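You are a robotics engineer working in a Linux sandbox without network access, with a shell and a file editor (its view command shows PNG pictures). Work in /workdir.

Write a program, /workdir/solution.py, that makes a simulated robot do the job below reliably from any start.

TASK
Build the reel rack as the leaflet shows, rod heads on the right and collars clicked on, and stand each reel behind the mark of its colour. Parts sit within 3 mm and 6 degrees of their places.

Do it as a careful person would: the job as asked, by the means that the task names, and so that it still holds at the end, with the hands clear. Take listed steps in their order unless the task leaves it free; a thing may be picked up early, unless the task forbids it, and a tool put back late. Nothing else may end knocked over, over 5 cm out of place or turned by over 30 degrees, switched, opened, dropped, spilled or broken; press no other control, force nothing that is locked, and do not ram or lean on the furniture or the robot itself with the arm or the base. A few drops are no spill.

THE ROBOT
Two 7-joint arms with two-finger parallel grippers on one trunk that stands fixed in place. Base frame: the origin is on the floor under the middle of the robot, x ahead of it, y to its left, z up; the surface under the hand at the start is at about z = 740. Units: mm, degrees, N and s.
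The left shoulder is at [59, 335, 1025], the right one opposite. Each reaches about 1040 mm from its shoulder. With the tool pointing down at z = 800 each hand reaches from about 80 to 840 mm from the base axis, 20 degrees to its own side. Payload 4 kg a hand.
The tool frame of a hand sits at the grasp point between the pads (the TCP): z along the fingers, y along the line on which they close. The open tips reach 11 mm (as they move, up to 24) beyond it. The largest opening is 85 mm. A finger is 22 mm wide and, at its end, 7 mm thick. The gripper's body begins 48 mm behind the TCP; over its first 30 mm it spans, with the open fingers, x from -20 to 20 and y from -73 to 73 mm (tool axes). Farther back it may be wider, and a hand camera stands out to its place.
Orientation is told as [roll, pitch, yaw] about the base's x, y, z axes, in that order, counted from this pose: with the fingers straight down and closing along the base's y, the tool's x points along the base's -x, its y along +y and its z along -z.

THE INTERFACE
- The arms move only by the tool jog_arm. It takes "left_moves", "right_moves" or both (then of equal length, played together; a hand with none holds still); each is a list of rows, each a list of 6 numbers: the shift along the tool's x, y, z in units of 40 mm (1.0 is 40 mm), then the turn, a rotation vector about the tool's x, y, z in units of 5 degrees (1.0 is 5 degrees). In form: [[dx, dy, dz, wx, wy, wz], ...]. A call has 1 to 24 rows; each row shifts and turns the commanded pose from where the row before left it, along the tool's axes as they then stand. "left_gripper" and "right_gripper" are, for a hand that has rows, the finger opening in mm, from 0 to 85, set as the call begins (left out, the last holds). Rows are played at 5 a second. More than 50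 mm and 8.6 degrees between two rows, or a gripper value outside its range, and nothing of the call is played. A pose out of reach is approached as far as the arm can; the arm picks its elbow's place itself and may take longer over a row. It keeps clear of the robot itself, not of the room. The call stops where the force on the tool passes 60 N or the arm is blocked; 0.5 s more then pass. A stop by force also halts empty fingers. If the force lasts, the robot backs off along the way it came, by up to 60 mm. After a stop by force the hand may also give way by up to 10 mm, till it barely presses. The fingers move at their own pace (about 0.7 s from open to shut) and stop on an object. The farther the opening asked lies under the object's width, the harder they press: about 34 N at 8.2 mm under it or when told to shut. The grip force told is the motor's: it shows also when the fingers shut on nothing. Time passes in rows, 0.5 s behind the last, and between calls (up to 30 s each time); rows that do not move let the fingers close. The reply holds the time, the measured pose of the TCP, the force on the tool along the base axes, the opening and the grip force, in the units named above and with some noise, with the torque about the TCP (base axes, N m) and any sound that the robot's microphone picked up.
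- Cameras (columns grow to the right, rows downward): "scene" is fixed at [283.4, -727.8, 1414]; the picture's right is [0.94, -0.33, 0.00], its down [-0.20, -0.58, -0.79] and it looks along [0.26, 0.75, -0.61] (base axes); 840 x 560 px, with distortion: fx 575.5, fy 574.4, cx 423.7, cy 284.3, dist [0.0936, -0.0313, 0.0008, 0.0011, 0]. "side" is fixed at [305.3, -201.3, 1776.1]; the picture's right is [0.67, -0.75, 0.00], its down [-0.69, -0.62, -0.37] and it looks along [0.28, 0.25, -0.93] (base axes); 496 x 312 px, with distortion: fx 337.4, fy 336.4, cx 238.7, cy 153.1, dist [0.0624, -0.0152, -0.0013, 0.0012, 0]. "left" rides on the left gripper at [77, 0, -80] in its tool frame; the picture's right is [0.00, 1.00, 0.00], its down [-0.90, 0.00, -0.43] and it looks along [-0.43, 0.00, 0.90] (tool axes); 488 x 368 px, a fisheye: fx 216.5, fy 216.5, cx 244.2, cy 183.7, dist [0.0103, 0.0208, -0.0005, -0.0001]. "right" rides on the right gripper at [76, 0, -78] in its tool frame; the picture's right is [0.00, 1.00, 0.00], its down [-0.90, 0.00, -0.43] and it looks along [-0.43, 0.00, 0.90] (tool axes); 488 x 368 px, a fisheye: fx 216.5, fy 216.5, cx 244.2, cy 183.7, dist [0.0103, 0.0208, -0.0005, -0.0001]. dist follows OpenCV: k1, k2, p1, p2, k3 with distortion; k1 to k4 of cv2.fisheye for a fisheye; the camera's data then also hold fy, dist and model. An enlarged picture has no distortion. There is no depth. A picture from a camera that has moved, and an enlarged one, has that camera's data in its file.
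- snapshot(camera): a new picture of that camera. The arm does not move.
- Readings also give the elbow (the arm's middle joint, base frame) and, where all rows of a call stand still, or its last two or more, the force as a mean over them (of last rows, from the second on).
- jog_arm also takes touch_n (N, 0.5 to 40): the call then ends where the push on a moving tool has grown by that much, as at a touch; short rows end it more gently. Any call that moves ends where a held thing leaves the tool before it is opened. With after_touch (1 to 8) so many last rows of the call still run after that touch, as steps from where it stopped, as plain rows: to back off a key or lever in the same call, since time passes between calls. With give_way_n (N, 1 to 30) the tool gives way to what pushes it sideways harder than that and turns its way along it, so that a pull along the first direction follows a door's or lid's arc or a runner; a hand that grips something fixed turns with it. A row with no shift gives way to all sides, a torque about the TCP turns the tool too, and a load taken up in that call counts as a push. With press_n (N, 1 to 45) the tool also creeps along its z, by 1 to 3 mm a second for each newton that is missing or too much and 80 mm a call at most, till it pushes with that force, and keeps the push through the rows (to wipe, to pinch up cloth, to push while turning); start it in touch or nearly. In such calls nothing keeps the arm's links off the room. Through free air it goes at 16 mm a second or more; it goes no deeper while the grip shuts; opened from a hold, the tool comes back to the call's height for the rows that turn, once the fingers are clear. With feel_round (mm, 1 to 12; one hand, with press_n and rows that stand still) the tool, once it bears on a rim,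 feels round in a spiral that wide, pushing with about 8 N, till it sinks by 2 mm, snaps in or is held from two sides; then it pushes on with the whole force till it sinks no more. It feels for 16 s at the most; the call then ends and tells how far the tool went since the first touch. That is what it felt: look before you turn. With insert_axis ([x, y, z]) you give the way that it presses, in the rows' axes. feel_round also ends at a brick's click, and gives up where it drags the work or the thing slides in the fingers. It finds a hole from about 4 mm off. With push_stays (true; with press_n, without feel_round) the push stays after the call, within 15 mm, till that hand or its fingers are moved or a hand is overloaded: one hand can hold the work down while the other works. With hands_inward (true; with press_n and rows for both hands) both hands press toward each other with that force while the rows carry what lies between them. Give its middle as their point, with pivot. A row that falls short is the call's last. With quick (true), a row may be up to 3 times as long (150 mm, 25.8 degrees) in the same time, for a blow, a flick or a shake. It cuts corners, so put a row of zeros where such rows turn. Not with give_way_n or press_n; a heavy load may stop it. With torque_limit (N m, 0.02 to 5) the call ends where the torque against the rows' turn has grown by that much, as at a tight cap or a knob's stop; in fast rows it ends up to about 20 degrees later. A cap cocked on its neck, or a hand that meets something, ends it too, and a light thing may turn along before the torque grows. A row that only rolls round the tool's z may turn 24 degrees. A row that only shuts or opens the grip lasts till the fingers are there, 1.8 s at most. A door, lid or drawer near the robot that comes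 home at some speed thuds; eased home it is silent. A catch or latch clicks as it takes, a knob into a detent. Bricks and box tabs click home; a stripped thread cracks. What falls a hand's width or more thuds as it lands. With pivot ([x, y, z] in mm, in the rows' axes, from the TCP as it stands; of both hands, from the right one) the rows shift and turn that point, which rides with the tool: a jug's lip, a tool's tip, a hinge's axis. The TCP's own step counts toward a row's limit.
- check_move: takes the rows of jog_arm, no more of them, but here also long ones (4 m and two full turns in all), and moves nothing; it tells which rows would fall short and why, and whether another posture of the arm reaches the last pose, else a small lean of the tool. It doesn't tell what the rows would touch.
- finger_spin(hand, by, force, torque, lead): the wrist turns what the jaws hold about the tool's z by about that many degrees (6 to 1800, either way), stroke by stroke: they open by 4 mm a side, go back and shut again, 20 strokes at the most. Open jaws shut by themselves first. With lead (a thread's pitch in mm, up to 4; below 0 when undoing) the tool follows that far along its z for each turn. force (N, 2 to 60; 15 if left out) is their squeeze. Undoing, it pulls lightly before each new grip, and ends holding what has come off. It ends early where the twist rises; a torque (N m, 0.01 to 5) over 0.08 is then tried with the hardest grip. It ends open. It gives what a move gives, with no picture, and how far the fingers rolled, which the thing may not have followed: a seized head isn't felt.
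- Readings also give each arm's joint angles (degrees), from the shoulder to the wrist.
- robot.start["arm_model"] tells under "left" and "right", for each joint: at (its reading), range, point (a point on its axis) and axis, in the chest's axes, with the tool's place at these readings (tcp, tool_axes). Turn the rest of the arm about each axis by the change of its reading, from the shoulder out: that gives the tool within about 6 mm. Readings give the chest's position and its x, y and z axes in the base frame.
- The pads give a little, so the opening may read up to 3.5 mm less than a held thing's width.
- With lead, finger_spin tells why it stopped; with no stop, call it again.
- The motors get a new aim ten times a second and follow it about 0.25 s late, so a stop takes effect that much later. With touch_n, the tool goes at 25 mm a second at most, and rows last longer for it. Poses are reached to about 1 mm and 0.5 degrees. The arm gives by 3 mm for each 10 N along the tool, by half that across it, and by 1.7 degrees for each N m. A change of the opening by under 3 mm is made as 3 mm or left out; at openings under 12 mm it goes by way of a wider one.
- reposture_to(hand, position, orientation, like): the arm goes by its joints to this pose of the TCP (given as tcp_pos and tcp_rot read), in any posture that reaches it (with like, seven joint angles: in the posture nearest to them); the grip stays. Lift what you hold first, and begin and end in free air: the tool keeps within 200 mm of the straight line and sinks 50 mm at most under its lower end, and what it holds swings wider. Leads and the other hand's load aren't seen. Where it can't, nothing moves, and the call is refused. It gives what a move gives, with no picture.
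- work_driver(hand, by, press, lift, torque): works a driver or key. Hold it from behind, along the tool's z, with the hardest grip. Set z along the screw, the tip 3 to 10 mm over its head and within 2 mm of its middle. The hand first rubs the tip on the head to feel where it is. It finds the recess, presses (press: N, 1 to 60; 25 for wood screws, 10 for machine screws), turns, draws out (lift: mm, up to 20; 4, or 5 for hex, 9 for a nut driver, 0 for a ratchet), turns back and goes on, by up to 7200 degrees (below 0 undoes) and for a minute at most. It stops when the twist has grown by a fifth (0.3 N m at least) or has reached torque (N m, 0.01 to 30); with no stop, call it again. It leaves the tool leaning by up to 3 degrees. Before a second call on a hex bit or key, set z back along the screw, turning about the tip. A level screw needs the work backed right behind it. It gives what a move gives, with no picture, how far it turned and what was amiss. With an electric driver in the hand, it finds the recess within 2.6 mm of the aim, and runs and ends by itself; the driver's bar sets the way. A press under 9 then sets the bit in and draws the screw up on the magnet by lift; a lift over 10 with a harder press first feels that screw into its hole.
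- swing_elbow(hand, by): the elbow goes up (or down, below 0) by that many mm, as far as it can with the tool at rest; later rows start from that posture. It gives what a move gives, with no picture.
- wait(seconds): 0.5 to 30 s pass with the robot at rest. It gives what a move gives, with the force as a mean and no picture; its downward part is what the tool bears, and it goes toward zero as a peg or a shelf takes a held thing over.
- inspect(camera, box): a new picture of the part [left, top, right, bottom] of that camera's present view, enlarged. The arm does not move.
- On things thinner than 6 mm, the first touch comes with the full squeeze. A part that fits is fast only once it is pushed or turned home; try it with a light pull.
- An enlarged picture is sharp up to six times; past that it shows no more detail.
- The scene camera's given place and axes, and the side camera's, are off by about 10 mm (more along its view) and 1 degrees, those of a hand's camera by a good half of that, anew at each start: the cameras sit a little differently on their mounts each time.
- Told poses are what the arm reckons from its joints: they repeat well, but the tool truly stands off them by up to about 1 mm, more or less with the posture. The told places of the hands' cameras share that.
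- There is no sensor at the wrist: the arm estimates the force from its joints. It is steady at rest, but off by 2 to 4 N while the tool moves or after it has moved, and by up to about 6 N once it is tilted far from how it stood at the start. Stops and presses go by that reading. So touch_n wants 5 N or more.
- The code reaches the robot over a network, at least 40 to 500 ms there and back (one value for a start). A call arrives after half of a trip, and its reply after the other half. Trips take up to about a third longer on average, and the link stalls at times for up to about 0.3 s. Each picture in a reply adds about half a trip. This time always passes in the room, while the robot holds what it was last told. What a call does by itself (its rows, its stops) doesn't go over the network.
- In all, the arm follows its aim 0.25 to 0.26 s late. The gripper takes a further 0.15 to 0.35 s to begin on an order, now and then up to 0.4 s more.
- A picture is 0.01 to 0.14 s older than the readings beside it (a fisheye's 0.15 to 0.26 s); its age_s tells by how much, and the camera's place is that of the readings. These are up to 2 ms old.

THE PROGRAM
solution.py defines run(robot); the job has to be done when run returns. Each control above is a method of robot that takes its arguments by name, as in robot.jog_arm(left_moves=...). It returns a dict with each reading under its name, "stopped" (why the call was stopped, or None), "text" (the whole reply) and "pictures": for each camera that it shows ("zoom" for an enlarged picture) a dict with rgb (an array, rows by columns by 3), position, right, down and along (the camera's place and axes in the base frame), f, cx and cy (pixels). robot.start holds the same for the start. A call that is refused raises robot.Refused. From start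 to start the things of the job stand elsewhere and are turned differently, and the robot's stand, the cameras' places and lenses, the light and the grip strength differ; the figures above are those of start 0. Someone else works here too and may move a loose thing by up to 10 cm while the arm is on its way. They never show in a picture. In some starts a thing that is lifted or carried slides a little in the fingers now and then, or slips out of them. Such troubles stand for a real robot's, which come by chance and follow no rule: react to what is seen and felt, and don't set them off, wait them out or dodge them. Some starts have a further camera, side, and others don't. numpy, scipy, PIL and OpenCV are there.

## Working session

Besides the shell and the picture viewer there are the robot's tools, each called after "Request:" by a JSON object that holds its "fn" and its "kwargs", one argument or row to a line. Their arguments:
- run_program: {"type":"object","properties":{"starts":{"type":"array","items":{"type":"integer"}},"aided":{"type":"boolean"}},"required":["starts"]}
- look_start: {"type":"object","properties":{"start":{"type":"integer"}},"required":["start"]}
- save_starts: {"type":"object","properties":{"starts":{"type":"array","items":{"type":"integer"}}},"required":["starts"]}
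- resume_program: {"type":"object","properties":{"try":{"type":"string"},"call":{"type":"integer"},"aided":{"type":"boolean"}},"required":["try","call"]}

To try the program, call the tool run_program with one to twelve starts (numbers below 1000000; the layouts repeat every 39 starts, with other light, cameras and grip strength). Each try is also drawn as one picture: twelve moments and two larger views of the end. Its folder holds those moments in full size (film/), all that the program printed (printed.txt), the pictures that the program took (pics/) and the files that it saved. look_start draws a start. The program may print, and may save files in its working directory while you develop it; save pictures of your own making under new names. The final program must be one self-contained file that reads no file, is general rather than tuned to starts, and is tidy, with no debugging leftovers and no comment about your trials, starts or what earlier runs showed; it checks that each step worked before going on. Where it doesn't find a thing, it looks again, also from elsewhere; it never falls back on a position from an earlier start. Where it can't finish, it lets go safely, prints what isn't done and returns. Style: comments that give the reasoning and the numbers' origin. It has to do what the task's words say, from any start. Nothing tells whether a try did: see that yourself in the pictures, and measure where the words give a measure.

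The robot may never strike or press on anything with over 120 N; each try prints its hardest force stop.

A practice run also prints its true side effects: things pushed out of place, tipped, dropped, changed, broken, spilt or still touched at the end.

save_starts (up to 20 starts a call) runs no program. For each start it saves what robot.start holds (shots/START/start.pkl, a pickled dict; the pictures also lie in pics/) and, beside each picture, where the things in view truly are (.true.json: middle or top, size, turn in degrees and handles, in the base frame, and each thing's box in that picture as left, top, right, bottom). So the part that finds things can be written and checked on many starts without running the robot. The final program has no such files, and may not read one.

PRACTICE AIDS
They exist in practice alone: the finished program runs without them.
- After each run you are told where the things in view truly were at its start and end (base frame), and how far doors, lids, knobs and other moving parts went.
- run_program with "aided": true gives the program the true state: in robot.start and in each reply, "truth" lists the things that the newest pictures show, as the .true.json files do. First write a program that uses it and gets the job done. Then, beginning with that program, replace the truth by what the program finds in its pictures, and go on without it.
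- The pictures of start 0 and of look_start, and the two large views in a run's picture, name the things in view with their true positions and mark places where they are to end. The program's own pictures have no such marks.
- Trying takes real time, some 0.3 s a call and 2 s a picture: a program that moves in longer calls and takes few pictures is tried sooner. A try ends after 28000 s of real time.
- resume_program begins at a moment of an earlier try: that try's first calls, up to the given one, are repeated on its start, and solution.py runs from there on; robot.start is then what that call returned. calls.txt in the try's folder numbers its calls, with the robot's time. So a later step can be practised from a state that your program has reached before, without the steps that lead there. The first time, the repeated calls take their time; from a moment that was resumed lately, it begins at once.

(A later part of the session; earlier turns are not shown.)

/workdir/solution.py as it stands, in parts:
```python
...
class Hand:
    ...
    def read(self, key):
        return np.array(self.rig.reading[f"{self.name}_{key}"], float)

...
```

```bash
cd /workdir && dev/build.sh dev/exp_job.py && wc -l solution.py && python3 -c "import ast;ast.parse(open('solution.py').read())" && ls runs | tail -20; cat dev/build.sh; cat dev/exp_job.py
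```

```text
2062 solution.py
2062 solution.py
015_start9
016_start0
016_start12
016_start13
016_start3
016_start7
016_start9
017_start14
017_start15
017_start16
017_start17
017_start18
017_start19
018_start18
018_start20
018_start21
018_start22
018_start23
018_start24
018_start25
#!/bin/bash
# build.sh [extra dev files...]: no argument gives the final file
cd /workdir
if [ $# -eq 0 ]; then cat src/*.py | grep -vE '^\s*(LOG|DRAW|SAVE)\(' > solution.py; else cat src/*.py dev/hooks.py "$@" > solution.py; fi
python3 -m py_compile solution.py && wc -l solution.py
def run(robot):
    job=RESUME(robot)
    try:
        if job is None: job=Job(robot)
        _state['job']=job
        try: job.build()
        finally: job.leave()
        print('undone',[s.name for s in SEATS if s.name not in job.fitted],'checked',job.checked)
    except Exception as e:
        LOG(_tb.format_exc()); print('FAIL',_state['n'],repr(e)[:200])
    print('cpu %.0f'%_tm.process_time())
```

```bash
cd /workdir && cat src/00_doc.py src/10_geometry.py src/20_shape.py src/30_parts.py
```

```text
"""Builds the reel rack as its leaflet shows, and stands the four reels in it.

The hands' cameras are calibrated on the rack's base. From then on every part is found by fitting its shape to the
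edges in enlarged pictures. The base is brought before the robot with its marks toward it. Each further part is
picked up, measured in the fingers together with the rack, pushed into its seat by touch, and looked at there.
After any setback the hands draw back, the table is surveyed again, and the step is done anew.
"""

import collections
import copy
import functools
import itertools

import cv2
import numpy as np
from scipy import ndimage
from scipy.spatial import ConvexHull
from scipy.spatial.transform import Rotation

# ----------------------------------------------------------------------------
# Poses: 4 x 4 matrices, in mm and degrees
# ----------------------------------------------------------------------------

X, Y, Z = np.eye(3)
POINT_DOWN = np.diag([-1.0, 1.0, -1.0])  # the tool's axes at roll = pitch = yaw = 0


def unit(v):
    v = np.asarray(v, float)
    return v / np.maximum(np.linalg.norm(v, axis=-1, keepdims=True), 1e-9)


def wrap(angle, period=360.0):
    return (angle + period / 2) % period - period / 2


def turn(axis, angle):
    return Rotation.from_rotvec(unit(axis) * angle, degrees=True).as_matrix()


def pose(at=(0, 0, 0), axes=np.eye(3)):
    T = np.eye(4)
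    T[:3, :3], T[:3, 3] = axes, at
    return T


def inv(T):
    return pose(-T[:3, :3].T @ T[:3, 3], T[:3, :3].T)


def apply(T, points):
    return np.asarray(points, float) @ T[:3, :3].T + T[:3, 3]


def swept(poses, points):
    """The points at each of a stack of poses."""
    poses = np.asarray(poses)
    return points @ poses[:, :3, :3].transpose(0, 2, 1) + poses[:, None, :3, 3]


def shifted(T, by):
    """T moved along the base's axes."""
    return pose(T[:3, 3] + by, T[:3, :3])


def twist(T):
    """Shift and rotation vector of T."""
    return np.r_[T[:3, 3], Rotation.from_matrix(T[:3, :3]).as_rotvec(degrees=True)]


def from_twist(t):
    return pose(t[:3], Rotation.from_rotvec(t[3:], degrees=True).as_matrix())


def apart(A, B):
    """Distance and angle between two poses."""
    t = twist(inv(A) @ B)
    return np.linalg.norm(t[:3]), np.linalg.norm(t[3:])


def angle_between(a, b):
    return np.degrees(np.arccos(np.clip(unit(a) @ unit(b), -1, 1)))


def heading(v):
    return np.degrees(np.arctan2(v[1], v[0]))


def level(at, yaw):
    return pose(at, turn(Z, yaw))


def tool_down(at, yaw):
    return pose(at, turn(Z, yaw) @ POINT_DOWN)


def grid(*axes):
    return np.stack(np.meshgrid(*axes, indexing="ij"), -1)


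# ----------------------------------------------------------------------------
# Shapes: sampled edges to match with pictures, and convex solids that hide them
# ----------------------------------------------------------------------------

class Shape:
    """Each edge sample has a place, a direction, the way out of the region that it bounds,
    the normals of the two faces that meet there, and the 'tone' which is higher inside."""

    def __init__(self, spacing=3.0):
        self.spacing = spacing
        self.samples = np.zeros((0, 16))
        self.tones = np.zeros(0, "U8")
        self.solids = []
        self.skin = np.zeros((0, 3))  # points along all solids' edges and across their faces

    def edge(self, a, b, out, n1, n2, tone, outline_only=False):
        a, b = np.asarray(a, float), np.asarray(b, float)
        n = max(1, int(round(np.linalg.norm(b - a) / self.spacing)))
        at = a + np.outer((np.arange(n) + 0.5) / n, b - a)
        rest = np.r_[unit(b - a), unit(out), unit(n1), unit(n2), outline_only]
        self.samples = np.vstack([self.samples, np.c_[at, np.tile(rest, (n, 1))]])
        self.tones = np.r_[self.tones, [tone] * n]

    def patch(self, corners, normal, tone):
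        """The rim of a convex patch in a face: a mark, a hole, a slot or the face itself."""
        corners = np.asarray(corners, float)
        for a, b in zip(corners, np.roll(corners, -1, 0)):
            out = np.cross(b - a, normal)
            self.edge(a, b, out * np.sign(out @ (a - corners.mean(0))), normal, normal, tone)

    def solid(self, corners, tone=None):
        """The convex hull of the corners; with a tone, its outline is matched as well."""
        corners = np.asarray(corners, float).reshape(-1, 3)
        hull = ConvexHull(corners)
        self.solids.append((np.unique(hull.equations.round(5), axis=0), corners))
        skin = [self.skin]
        for i, (triangle, others) in enumerate(zip(hull.simplices, hull.neighbors)):
            for k, j in enumerate(others):
                n1, n2 = hull.equations[i, :3], hull.equations[j, :3]
                a, b = corners[np.delete(triangle, k)]
                if i < j:
                    skin.append(np.linspace(a, b, 2 + int(np.linalg.norm(b - a) / 6)))
                    if tone and n1 @ n2 < 0.9999:
                        self.edge(a, b, n1 + n2, n1, n2, tone, outline_only=True)
        self.skin = np.unique(np.vstack(skin).round(2), axis=0)

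    def facing(self, eyes):
        """For each eye, which samples it would see if nothing stood in the way."""
        s = self.samples
        rays = np.asarray(eyes)[..., None, :] - s[:, :3]
        front1, front2 = (rays * s[:, 9:12]).sum(-1), (rays * s[:, 12:15]).sum(-1)
        return np.where(s[:, 15] > 0, (front1 > 0) != (front2 > 0), front1 > 0.15 * np.linalg.norm(rays, axis=-1))

    def contains(self, points, margin):
        """Which points lie in a solid, grown by the margin."""
        return np.any([(points @ planes[:, :3].T + planes[:, 3] < margin).all(-1) for planes, _ in self.solids], 0)

    def hides(self, points, eye, margin):
        """Which points lie behind a solid, grown by the margin, as seen from the eye."""
        hidden = np.zeros(len(points), bool)
        for planes, _ in self.solids:
            start = points @ planes[:, :3].T + planes[:, 3] - margin
            rate = (eye - points) @ planes[:, :3].T
            cross = -start / np.where(np.abs(rate) < 1e-9, 1e-9, rate)
            enter = np.where(rate < 0, cross, 0).max(1)
            leave = np.where(rate >= 0, cross, 1).min(1)
            hidden |= np.maximum(enter, 0) < np.minimum(leave, 1)
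        return hidden


def box(xs, ys, zs):
    return grid(xs, ys, zs).reshape(-1, 3)


def rectangle(x, y, z, half_x, half_y):
    return [(x + i * half_x, y + j * half_y, z) for i, j in ((-1, -1), (1, -1), (1, 1), (-1, 1))]


def ring(x, radius, y=0.0, z=0.0, n=24):
    """A regular polygon round an axis that runs along x."""
    a = np.arange(n) * 2 * np.pi / n
    return np.c_[np.full(n, float(x)), y + radius * np.cos(a), z + radius * np.sin(a)]


# ----------------------------------------------------------------------------
# The kit and the hand. Sizes were measured by fitting these shapes to close pictures.
# ----------------------------------------------------------------------------

TABLE = 740.0  # the table top's height, from the task's description

# The rack's axes: x to the right and y to the back, seen with the marks in front; the origin lies
# on the table under the middle slot.
PLATE_TOP, SLOT_FLOOR, WALL_TOP, WALL_OUTSIDE = 18.0, 10.0, 46.0, 93.0
PITCH = 36.7                                   # from slot to slot, and from mark to mark
SLOTS = PITCH * np.arange(-2, 3)
BAYS = PITCH * np.arange(-1.5, 2)
MARK_Y, PEG_Y, PEG_TOP = -82.7, -66.0, 28.3
HOLE_Y, HOLE_Z, HOLE_RADIUS = 34.0, 35.0, 4.4
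DIVIDER_HEIGHT = 62.0
ROD_RADIUS, ROD_LENGTH, HEAD_RADIUS, HEAD_LENGTH, ROD_REST_Z = 4.0, 199.0, 8.9, 17.8, 18.0
ROD_Z = 33.5                                   # a rod lies at the bottom of its holes
COLLAR_LENGTH, COLLAR_RADIUS, COLLAR_FLAT = 16.6, 10.0, 8.65
COLLAR_SEAM = -3.45                            # a fine line round the collar, nearer to its closed end
GUIDE_HEIGHT, TOOTH = 19.8, 17.0
REEL_RADIUS, REEL_WIDTH, TOTE_FLOOR = 51.0, 20.0, 2.0
COLOURS = ("green", "red", "blue", "yellow")


def make_base():
    shape = Shape(4.0)
    shape.solid(box([-93, 93], [-91, 58], [3, PLATE_TOP]))
    shape.patch(rectangle(0, -16.5, PLATE_TOP, 93, 74.5), Z, "light")
    for x in SLOTS:
        shape.patch(rectangle(x, 0, PLATE_TOP, 6.6, 52.65), Z, "dark")
    for x, colour in zip(BAYS, COLOURS):
        shape.patch(rectangle(x, MARK_Y, PLATE_TOP, 13.9, 6.35), Z, colour)
    for side in (-1, 1):
        shape.solid(box([side * 83.1, side * WALL_OUTSIDE], [-50, 50], [PLATE_TOP, WALL_TOP]))
        for x, out in ((side * 83.1, -side * X), (side * WALL_OUTSIDE, side * X)):
            shape.edge((x, -46, WALL_TOP), (x, 46, WALL_TOP), out, Z, Z, "light")
            for y in (-HOLE_Y, HOLE_Y):
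                shape.patch(ring(x, HOLE_RADIUS, y, HOLE_Z, 12), out, "dark")
    return shape


def make_divider():
    """x across its thickness, y along it, z up from the middle of its foot; its edges are bevelled."""
    shape = Shape(3.0)
    shape.solid([(face * (6 - 0.7 * (1 - inset)), end * (y - 0.6 * inset), z + rise * inset)
                 for face in (-1, 1) for end in (-1, 1) for inset in (0, 1)
                 for y, z, rise in ((52, 0, 0.6), (52, 39.5, -0.3), (26.3, DIVIDER_HEIGHT, -0.6))], "dark")
    return shape


def make_rod():
    """x from under the head to the tip. The shaft mirrors the table at its rim and has hardly an outline;
    what shows is its gleam, the image of the ceiling, half a radius above its axis."""
    shape = Shape(2.0)
    shape.solid([ring(-HEAD_LENGTH, HEAD_RADIUS), ring(0, HEAD_RADIUS)], "orange")
    shape.spacing = 4.0
    shape.solid([ring(x, r, n=12) for x, r in ((-1, ROD_RADIUS), (ROD_LENGTH - 6.4, ROD_RADIUS), (ROD_LENGTH, 1.5))])
    shape.solid([ring(x, 1.2, z=ROD_RADIUS / 2, n=12) for x in (4, ROD_LENGTH - 6)], "gleam")
    return shape


def make_collar():
    """x along its axis toward the open end; two of its six corners point along y."""
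    shape = Shape(1.5)
    shape.solid([ring(side * COLLAR_LENGTH / 2, COLLAR_RADIUS, n=6) for side in (-1, 1)], "orange")
    return shape


def make_guide():
    """x along it, z up from the middle of its foot; it has a tooth before each divider."""
    shape = Shape(3.0)
    shape.solid(box([-81.3, 81.3], [-6.8, 6.8], [0, 11.8]), "grey")
    for x in SLOTS:  # a tooth's root lies within the bar, so that it adds no edges
        shape.solid(rectangle(x, 0, GUIDE_HEIGHT, TOOTH / 2, 6.8) + rectangle(x, 0, 9, 7.7, 6.5), "grey")
    return shape


def make_reel(colour):
    """x along its axis: two coloured flanges with the black tape between them."""
    shape = Shape(4.0)
    for side in (-1, 1):
        shape.solid([ring(side * x, REEL_RADIUS, n=48) for x in (REEL_WIDTH / 2 - 1.5, REEL_WIDTH / 2)], colour)
    shape.solid([ring(side * 8, 47.0) for side in (-1, 1)])
    return shape


SHAPES = {"base": make_base(), "divider": make_divider(), "rod": make_rod(), "collar": make_collar(),
          "guide": make_guide(), **{colour: make_reel(colour) for colour in COLOURS}}


def finger_tip(gap):
    """How far the tips reach beyond the TCP: each finger swings on a 57.5 mm link, 11 mm at full opening."""
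    return np.sqrt(57.5 ** 2 - (gap / 2 - 5.6) ** 2) - 33.3


@functools.cache
def make_hand(gap, camera=True):
    """The hand in the tool's axes, with its fingers so many whole mm apart."""
    shape, tip, pad = Shape(), finger_tip(gap), gap / 2
    for side in (-1, 1):
        shape.solid(box([-11, 11], side * np.array([pad, pad + 7]), [tip - 38, tip]))
        shape.solid(box([-7.5, 7.5], side * np.array([pad + 7, pad + 13.5]), [tip - 42, tip - 7]))
        shape.solid(np.r_[box([-14, 14], side * np.array([pad, pad + 14]), [tip - 38]),  # knuckle
                          box([-14, 14], [side * (pad + 32)], [tip - 47]),
                          box([-20, 20], side * np.array([5, 73]), [-85, -72])])
    shape.solid(box([-20, 20], [-22, 22], [-75, -48]))     # palm
    shape.solid(box([-62, 42], [-44, 44], [-300, -68]))    # body and wrist
    if camera:
        shape.solid(box([42, 110], [-25, 25], [-220, -62]))
    return shape
```

Request:
{"fn": "run_program", "kwargs": {
  "starts": [18,23,40,48,52,42]
}}

```text
start 18: the program ran to its end; ended at 868 s after 452 calls; force stops 0; side effects: none; picture: runs/019_start18/film.png
truly, at the start (base frame, mm): reel rack base middle [486.0, -137.0, 763.0], turned -45.0 degrees; black divider middle [562.0, 322.0, 771.0], turned -79.0 degrees; black divider middle [447.0, 165.0, 771.0], turned -99.0 degrees; black divider middle [569.0, 214.0, 771.0], turned -93.0 degrees; black divider middle [478.0, 42.0, 771.0], turned -101.0 degrees; black divider middle [544.0, 111.0, 771.0], turned -109.0 degrees; steel rod middle [704.0, -292.0, 758.0], turned 7.0 degrees; steel rod middle [753.0, -283.0, 758.0], turned 7.0 degrees; grey tape guide middle [657.0, -1.0, 750.0], turned 99.0 degrees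; blue reel middle [729.0, 291.0, 793.0], turned 46.0 degrees; yellow reel middle [738.0, 241.0, 793.0], turned 46.0 degrees; red reel middle [746.0, 191.0, 793.0], turned 46.0 degrees; green reel middle [755.0, 141.0, 793.0], turned 46.0 degrees; orange collar middle [698.0, -122.0, 749.0], turned 75.0 degrees; orange collar middle [709.0, -44.0, 749.0], turned 72.0 degrees; blue servo middle [557.0, 387.0, 757.0], turned -93.0 degrees
truly, at the end (base frame, mm): reel rack base middle [405.0, -101.0, 763.0], turned -90.0 degrees; black divider middle [421.0, -174.0, 781.0], turned -90.0 degrees; black divider middle [421.0, -101.0, 781.0], turned -90.0 degrees; black divider middle [421.0, -138.0, 781.0], turned -90.0 degrees; black divider middle [421.0, -28.0, 781.0], turned -90.0 degrees; black divider middle [421.0, -65.0, 781.0], turned -90.0 degrees; steel rod middle [455.0, -104.0, 773.0], turned 0.0 degrees; steel rod middle [387.0, -104.0, 773.0], turned 0.0 degrees; grey tape guide middle [355.0, -101.0, 768.0], turned -90.0 degrees; blue reel middle [421.0, -119.0, 816.0], turned -13.0 degrees; yellow reel middle [421.0, -156.0, 816.0], turned 9.0 degrees; red reel middle [421.0, -83.0, 816.0], turned 180.0 degrees; green reel middle [421.0, -46.0, 816.0], turned 180.0 degrees; orange collar middle [455.0, 2.0, 773.0], turned 0.0 degrees; orange collar middle [387.0, 1.0, 773.0], turned 180.0 degrees; blue servo middle [560.0, 443.0, 757.0], turned -81.0 degrees
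undone [] checked True
cpu 45

start 23: the program ran to its end; ended at 997 s after 529 calls; force stops 0; side effects: none; picture: runs/019_start23/film.png
truly, at the start (base frame, mm): reel rack base middle [497.0, -9.0, 763.0], turned 151.0 degrees; black divider middle [491.0, 458.0, 771.0], turned -66.0 degrees; black divider middle [473.0, 383.0, 771.0], turned -92.0 degrees; black divider middle [461.0, 335.0, 771.0], turned -90.0 degrees; black divider middle [535.0, 195.0, 771.0], turned -84.0 degrees; black divider middle [533.0, 266.0, 771.0], turned -88.0 degrees; steel rod middle [675.0, -193.0, 758.0], turned -22.0 degrees; steel rod middle [722.0, -210.0, 758.0], turned -22.0 degrees; grey tape guide middle [672.0, 52.0, 750.0], turned 99.0 degrees; blue reel middle [709.0, 370.0, 793.0], turned 38.0 degrees; yellow reel middle [711.0, 320.0, 793.0], turned 38.0 degrees; red reel middle [713.0, 269.0, 793.0], turned 38.0 degrees; green reel middle [715.0, 218.0, 793.0], turned 38.0 degrees; orange collar middle [605.0, 147.0, 749.0], turned 74.0 degrees; orange collar middle [759.0, 32.0, 749.0], turned 67.0 degrees; rod rest middle [699.0, -202.0, 750.0], turned -110.0 degrees
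truly, at the end (base frame, mm): reel rack base middle [402.0, -102.0, 763.0], turned -90.0 degrees; black divider middle [420.0, -175.0, 781.0], turned -90.0 degrees; black divider middle [419.0, -139.0, 781.0], turned -90.0 degrees; black divider middle [419.0, -101.0, 781.0], turned -89.0 degrees; black divider middle [418.0, -28.0, 781.0], turned -89.0 degrees; black divider middle [418.0, -65.0, 781.0], turned -89.0 degrees; steel rod middle [453.0, -105.0, 773.0], turned 0.0 degrees; steel rod middle [385.0, -105.0, 773.0], turned 0.0 degrees; grey tape guide middle [353.0, -102.0, 768.0], turned -90.0 degrees; blue reel middle [419.0, -120.0, 816.0], turned 0.0 degrees; yellow reel middle [419.0, -157.0, 816.0], turned -5.0 degrees; red reel middle [419.0, -83.0, 816.0], turned 180.0 degrees; green reel middle [418.0, -46.0, 816.0], turned 0.0 degrees; orange collar middle [384.0, 0.0, 773.0], turned 1.0 degrees; orange collar middle [452.0, 0.0, 773.0], turned 0.0 degrees; blue servo middle [507.0, 537.0, 757.0], turned -93.0 degrees
back collar: the collar has moved
front collar: the collar is not where it seemed to be
green reel: stopped in row 12 (left hand): the held thing left the tool; the commanded pose is now the measured one
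undone [] checked True
cpu 95

start 40: the program ran to its end; ended at 1026 s after 450 calls; force stops 0; side effects: none; picture: runs/019_start40/film.png
truly, at the start (base frame, mm): reel rack base middle [564.0, -96.0, 763.0], turned 167.0 degrees; black divider middle [496.0, 239.0, 771.0], turned -111.0 degrees; black divider middle [579.0, 183.0, 771.0], turned -90.0 degrees; black divider middle [543.0, 145.0, 771.0], turned -93.0 degrees; black divider middle [544.0, 110.0, 771.0], turned -91.0 degrees; black divider middle [511.0, 32.0, 771.0], turned -93.0 degrees; steel rod middle [627.0, -319.0, 758.0], turned -29.0 degrees; steel rod middle [672.0, -341.0, 758.0], turned -29.0 degrees; grey tape guide middle [728.0, -137.0, 750.0], turned 82.0 degrees; blue reel middle [753.0, 213.0, 793.0], turned 23.0 degrees; yellow reel middle [742.0, 164.0, 793.0], turned 23.0 degrees; red reel middle [730.0, 114.0, 793.0], turned 23.0 degrees; green reel middle [719.0, 65.0, 793.0], turned 23.0 degrees; orange collar middle [776.0, -16.0, 749.0], turned 58.0 degrees; orange collar middle [791.0, -72.0, 749.0], turned 88.0 degrees; rod rest middle [649.0, -330.0, 750.0], turned -117.0 degrees
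truly, at the end (base frame, mm): reel rack base middle [405.0, -100.0, 763.0], turned -90.0 degrees; black divider middle [422.0, -173.0, 781.0], turned -90.0 degrees; black divider middle [421.0, -137.0, 781.0], turned -90.0 degrees; black divider middle [422.0, -100.0, 781.0], turned -90.0 degrees; black divider middle [422.0, -63.0, 781.0], turned -90.0 degrees; black divider middle [421.0, -27.0, 781.0], turned -90.0 degrees; steel rod middle [456.0, -102.0, 773.0], turned 0.0 degrees; steel rod middle [388.0, -102.0, 773.0], turned 0.0 degrees; grey tape guide middle [728.0, -137.0, 750.0], turned 82.0 degrees; blue reel middle [753.0, 213.0, 793.0], turned 23.0 degrees; yellow reel middle [742.0, 164.0, 793.0], turned 23.0 degrees; red reel middle [730.0, 114.0, 793.0], turned 23.0 degrees; green reel middle [719.0, 65.0, 793.0], turned 23.0 degrees; orange collar middle [818.0, 67.0, 749.0], turned 56.0 degrees; orange collar middle [456.0, 3.0, 773.0], turned 0.0 degrees; blue servo middle [554.0, 449.0, 757.0], turned -97.0 degrees
front collar: the collar has moved
front collar: there is no good grasp on the collar
front collar: there is no good grasp on the collar
front collar: the collar is not where it seemed to be
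front collar: there is no good grasp on the collar
front collar: there is no good grasp on the collar
front collar: there is no good grasp on the collar
undone ['front collar', 'tape guide', 'green reel', 'red reel', 'blue reel', 'yellow reel'] checked False
cpu 239

start 48: the program ran to its end; ended at 1332 s after 528 calls; force stops 0; side effects: none; picture: runs/019_start48/film.png
truly, at the start (base frame, mm): reel rack base middle [554.0, -99.0, 763.0], turned -164.0 degrees; black divider middle [503.0, 366.0, 771.0], turned -82.0 degrees; black divider middle [455.0, 271.0, 771.0], turned -59.0 degrees; black divider middle [577.0, 263.0, 771.0], turned -77.0 degrees; black divider middle [515.0, 186.0, 771.0], turned -86.0 degrees; black divider middle [526.0, 135.0, 771.0], turned -86.0 degrees; steel rod middle [724.0, -236.0, 758.0], turned 0.0 degrees; steel rod middle [774.0, -234.0, 758.0], turned 0.0 degrees; grey tape guide middle [499.0, 50.0, 750.0], turned 21.0 degrees; blue reel middle [710.0, 354.0, 793.0], turned 42.0 degrees; yellow reel middle [715.0, 303.0, 793.0], turned 42.0 degrees; red reel middle [720.0, 253.0, 793.0], turned 42.0 degrees; green reel middle [726.0, 202.0, 793.0], turned 42.0 degrees; orange collar middle [785.0, 51.0, 749.0], turned 103.0 degrees; orange collar middle [723.0, -73.0, 749.0], turned 98.0 degrees; blue servo middle [557.0, 437.0, 757.0], turned -93.0 degrees
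truly, at the end (base frame, mm): reel rack base middle [402.0, -160.0, 763.0], turned -90.0 degrees; black divider middle [418.0, -233.0, 781.0], turned -90.0 degrees; black divider middle [418.0, -160.0, 781.0], turned -90.0 degrees; black divider middle [418.0, -197.0, 781.0], turned -90.0 degrees; black divider middle [418.0, -123.0, 781.0], turned -90.0 degrees; black divider middle [418.0, -87.0, 781.0], turned -90.0 degrees; steel rod middle [452.0, -166.0, 773.0], turned 0.0 degrees; steel rod middle [384.0, -166.0, 773.0], turned 0.0 degrees; grey tape guide middle [499.0, 50.0, 750.0], turned 21.0 degrees; blue reel middle [710.0, 354.0, 793.0], turned 42.0 degrees; yellow reel middle [715.0, 303.0, 793.0], turned 42.0 degrees; red reel middle [720.0, 253.0, 793.0], turned 42.0 degrees; green reel middle [726.0, 202.0, 793.0], turned 42.0 degrees; orange collar middle [785.0, 51.0, 749.0], turned 103.0 degrees; orange collar middle [723.0, -73.0, 749.0], turned 98.0 degrees; blue servo middle [557.0, 437.0, 757.0], turned -93.0 degrees
divider 3: stopped in row 7 (left hand): the held thing left the tool; the commanded pose is now the measured one
back rod: stopped in row 4 (right hand): the held thing left the tool; the commanded pose is now the measured one
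back rod: the rod is not where it seemed to be
front rod: the front rod does not sit right
back rod: no rod is in sight
back rod: no rod is in sight
back rod: the rod is not where it seemed to be
back rod: the rod is not where it seemed to be
back rod: the rod is not where it seemed to be
undone ['back rod', 'front rod', 'back collar', 'front collar', 'tape guide', 'green reel', 'red reel', 'blue reel', 'yellow reel'] checked False
cpu 457

start 52: the program ran to its end; ended at 820 s after 453 calls; force stops 0; side effects: none; picture: runs/019_start52/film.png
truly, at the start (base frame, mm): reel rack base middle [497.0, -70.0, 763.0], turned -95.0 degrees; black divider middle [440.0, 293.0, 771.0], turned -58.0 degrees; black divider middle [557.0, 280.0, 771.0], turned -98.0 degrees; black divider middle [473.0, 69.0, 771.0], turned -87.0 degrees; black divider middle [456.0, 140.0, 771.0], turned -94.0 degrees; black divider middle [509.0, 99.0, 771.0], turned -90.0 degrees; steel rod middle [652.0, -329.0, 758.0], turned 27.0 degrees; steel rod middle [695.0, -304.0, 758.0], turned 27.0 degrees; grey tape guide middle [637.0, -55.0, 750.0], turned -115.0 degrees; blue reel middle [707.0, 237.0, 793.0], turned 28.0 degrees; yellow reel middle [700.0, 187.0, 793.0], turned 28.0 degrees; red reel middle [693.0, 137.0, 793.0], turned 28.0 degrees; green reel middle [686.0, 87.0, 793.0], turned 28.0 degrees; orange collar middle [766.0, -4.0, 749.0], turned 92.0 degrees; orange collar middle [776.0, -104.0, 749.0], turned 93.0 degrees; blue servo middle [507.0, 387.0, 757.0], turned -93.0 degrees
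truly, at the end (base frame, mm): reel rack base middle [404.0, -100.0, 763.0], turned -90.0 degrees; black divider middle [421.0, -173.0, 781.0], turned -90.0 degrees; black divider middle [421.0, -137.0, 781.0], turned -90.0 degrees; black divider middle [420.0, -26.0, 781.0], turned -90.0 degrees; black divider middle [420.0, -100.0, 781.0], turned -90.0 degrees; black divider middle [420.0, -63.0, 781.0], turned -90.0 degrees; steel rod middle [386.0, -103.0, 773.0], turned 0.0 degrees; steel rod middle [454.0, -103.0, 773.0], turned -180.0 degrees; grey tape guide middle [354.0, -100.0, 768.0], turned 90.0 degrees; blue reel middle [420.0, -118.0, 816.0], turned -177.0 degrees; yellow reel middle [420.0, -155.0, 816.0], turned 7.0 degrees; red reel middle [420.0, -80.0, 816.0], turned 2.0 degrees; green reel middle [420.0, -45.0, 816.0], turned -1.0 degrees; orange collar middle [386.0, 2.0, 773.0], turned 177.0 degrees; orange collar middle [454.0, 2.0, 773.0], turned -180.0 degrees; blue servo middle [510.0, 443.0, 757.0], turned -81.0 degrees
undone [] checked True
cpu 47

start 42: the program ran to its end; ended at 1100 s after 532 calls; force stops 0; side effects: none; picture: runs/019_start42/film.png
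truly, at the start (base frame, mm): reel rack base middle [461.0, -25.0, 763.0], turned 147.0 degrees; black divider middle [541.0, 364.0, 771.0], turned -96.0 degrees; black divider middle [467.0, 274.0, 771.0], turned -92.0 degrees; black divider middle [536.0, 234.0, 771.0], turned -89.0 degrees; black divider middle [407.0, 143.0, 771.0], turned -127.0 degrees; black divider middle [564.0, 121.0, 771.0], turned -81.0 degrees; steel rod middle [626.0, -294.0, 758.0], turned 0.0 degrees; steel rod middle [676.0, -292.0, 758.0], turned 0.0 degrees; grey tape guide middle [637.0, -28.0, 750.0], turned -93.0 degrees; blue reel middle [688.0, 337.0, 793.0], turned 41.0 degrees; yellow reel middle [693.0, 287.0, 793.0], turned 41.0 degrees; red reel middle [697.0, 236.0, 793.0], turned 41.0 degrees; green reel middle [701.0, 186.0, 793.0], turned 41.0 degrees; orange collar middle [701.0, 124.0, 749.0], turned 81.0 degrees; orange collar middle [678.0, -49.0, 749.0], turned 103.0 degrees; blue servo middle [507.0, 437.0, 757.0], turned -93.0 degrees
truly, at the end (base frame, mm): reel rack base middle [401.0, -100.0, 763.0], turned -90.0 degrees; black divider middle [418.0, -174.0, 781.0], turned -90.0 degrees; black divider middle [418.0, -137.0, 781.0], turned -90.0 degrees; black divider middle [418.0, -99.0, 781.0], turned -90.0 degrees; black divider middle [418.0, -63.0, 781.0], turned -90.0 degrees; black divider middle [418.0, -26.0, 781.0], turned -90.0 degrees; steel rod middle [452.0, -102.0, 773.0], turned 0.0 degrees; steel rod middle [383.0, -102.0, 773.0], turned 0.0 degrees; grey tape guide middle [351.0, -100.0, 768.0], turned 90.0 degrees; blue reel middle [417.0, -117.0, 816.0], turned 3.0 degrees; yellow reel middle [417.0, -155.0, 816.0], turned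 164.0 degrees; red reel middle [418.0, -83.0, 816.0], turned -10.0 degrees; green reel middle [418.0, -45.0, 816.0], turned -3.0 degrees; orange collar middle [384.0, 3.0, 773.0], turned 0.0 degrees; orange collar middle [452.0, 3.0, 773.0], turned 180.0 degrees; blue servo middle [507.0, 437.0, 757.0], turned -93.0 degrees
back collar: stopped in row 16 (left hand): the held thing left the tool; the commanded pose is now the measured one
blue reel: stopped in row 5 (left hand): the held thing left the tool; the commanded pose is now the measured one
yellow reel: stopped in row 13 (left hand): the held thing left the tool; the commanded pose is now the measured one
undone [] checked True
cpu 101
```

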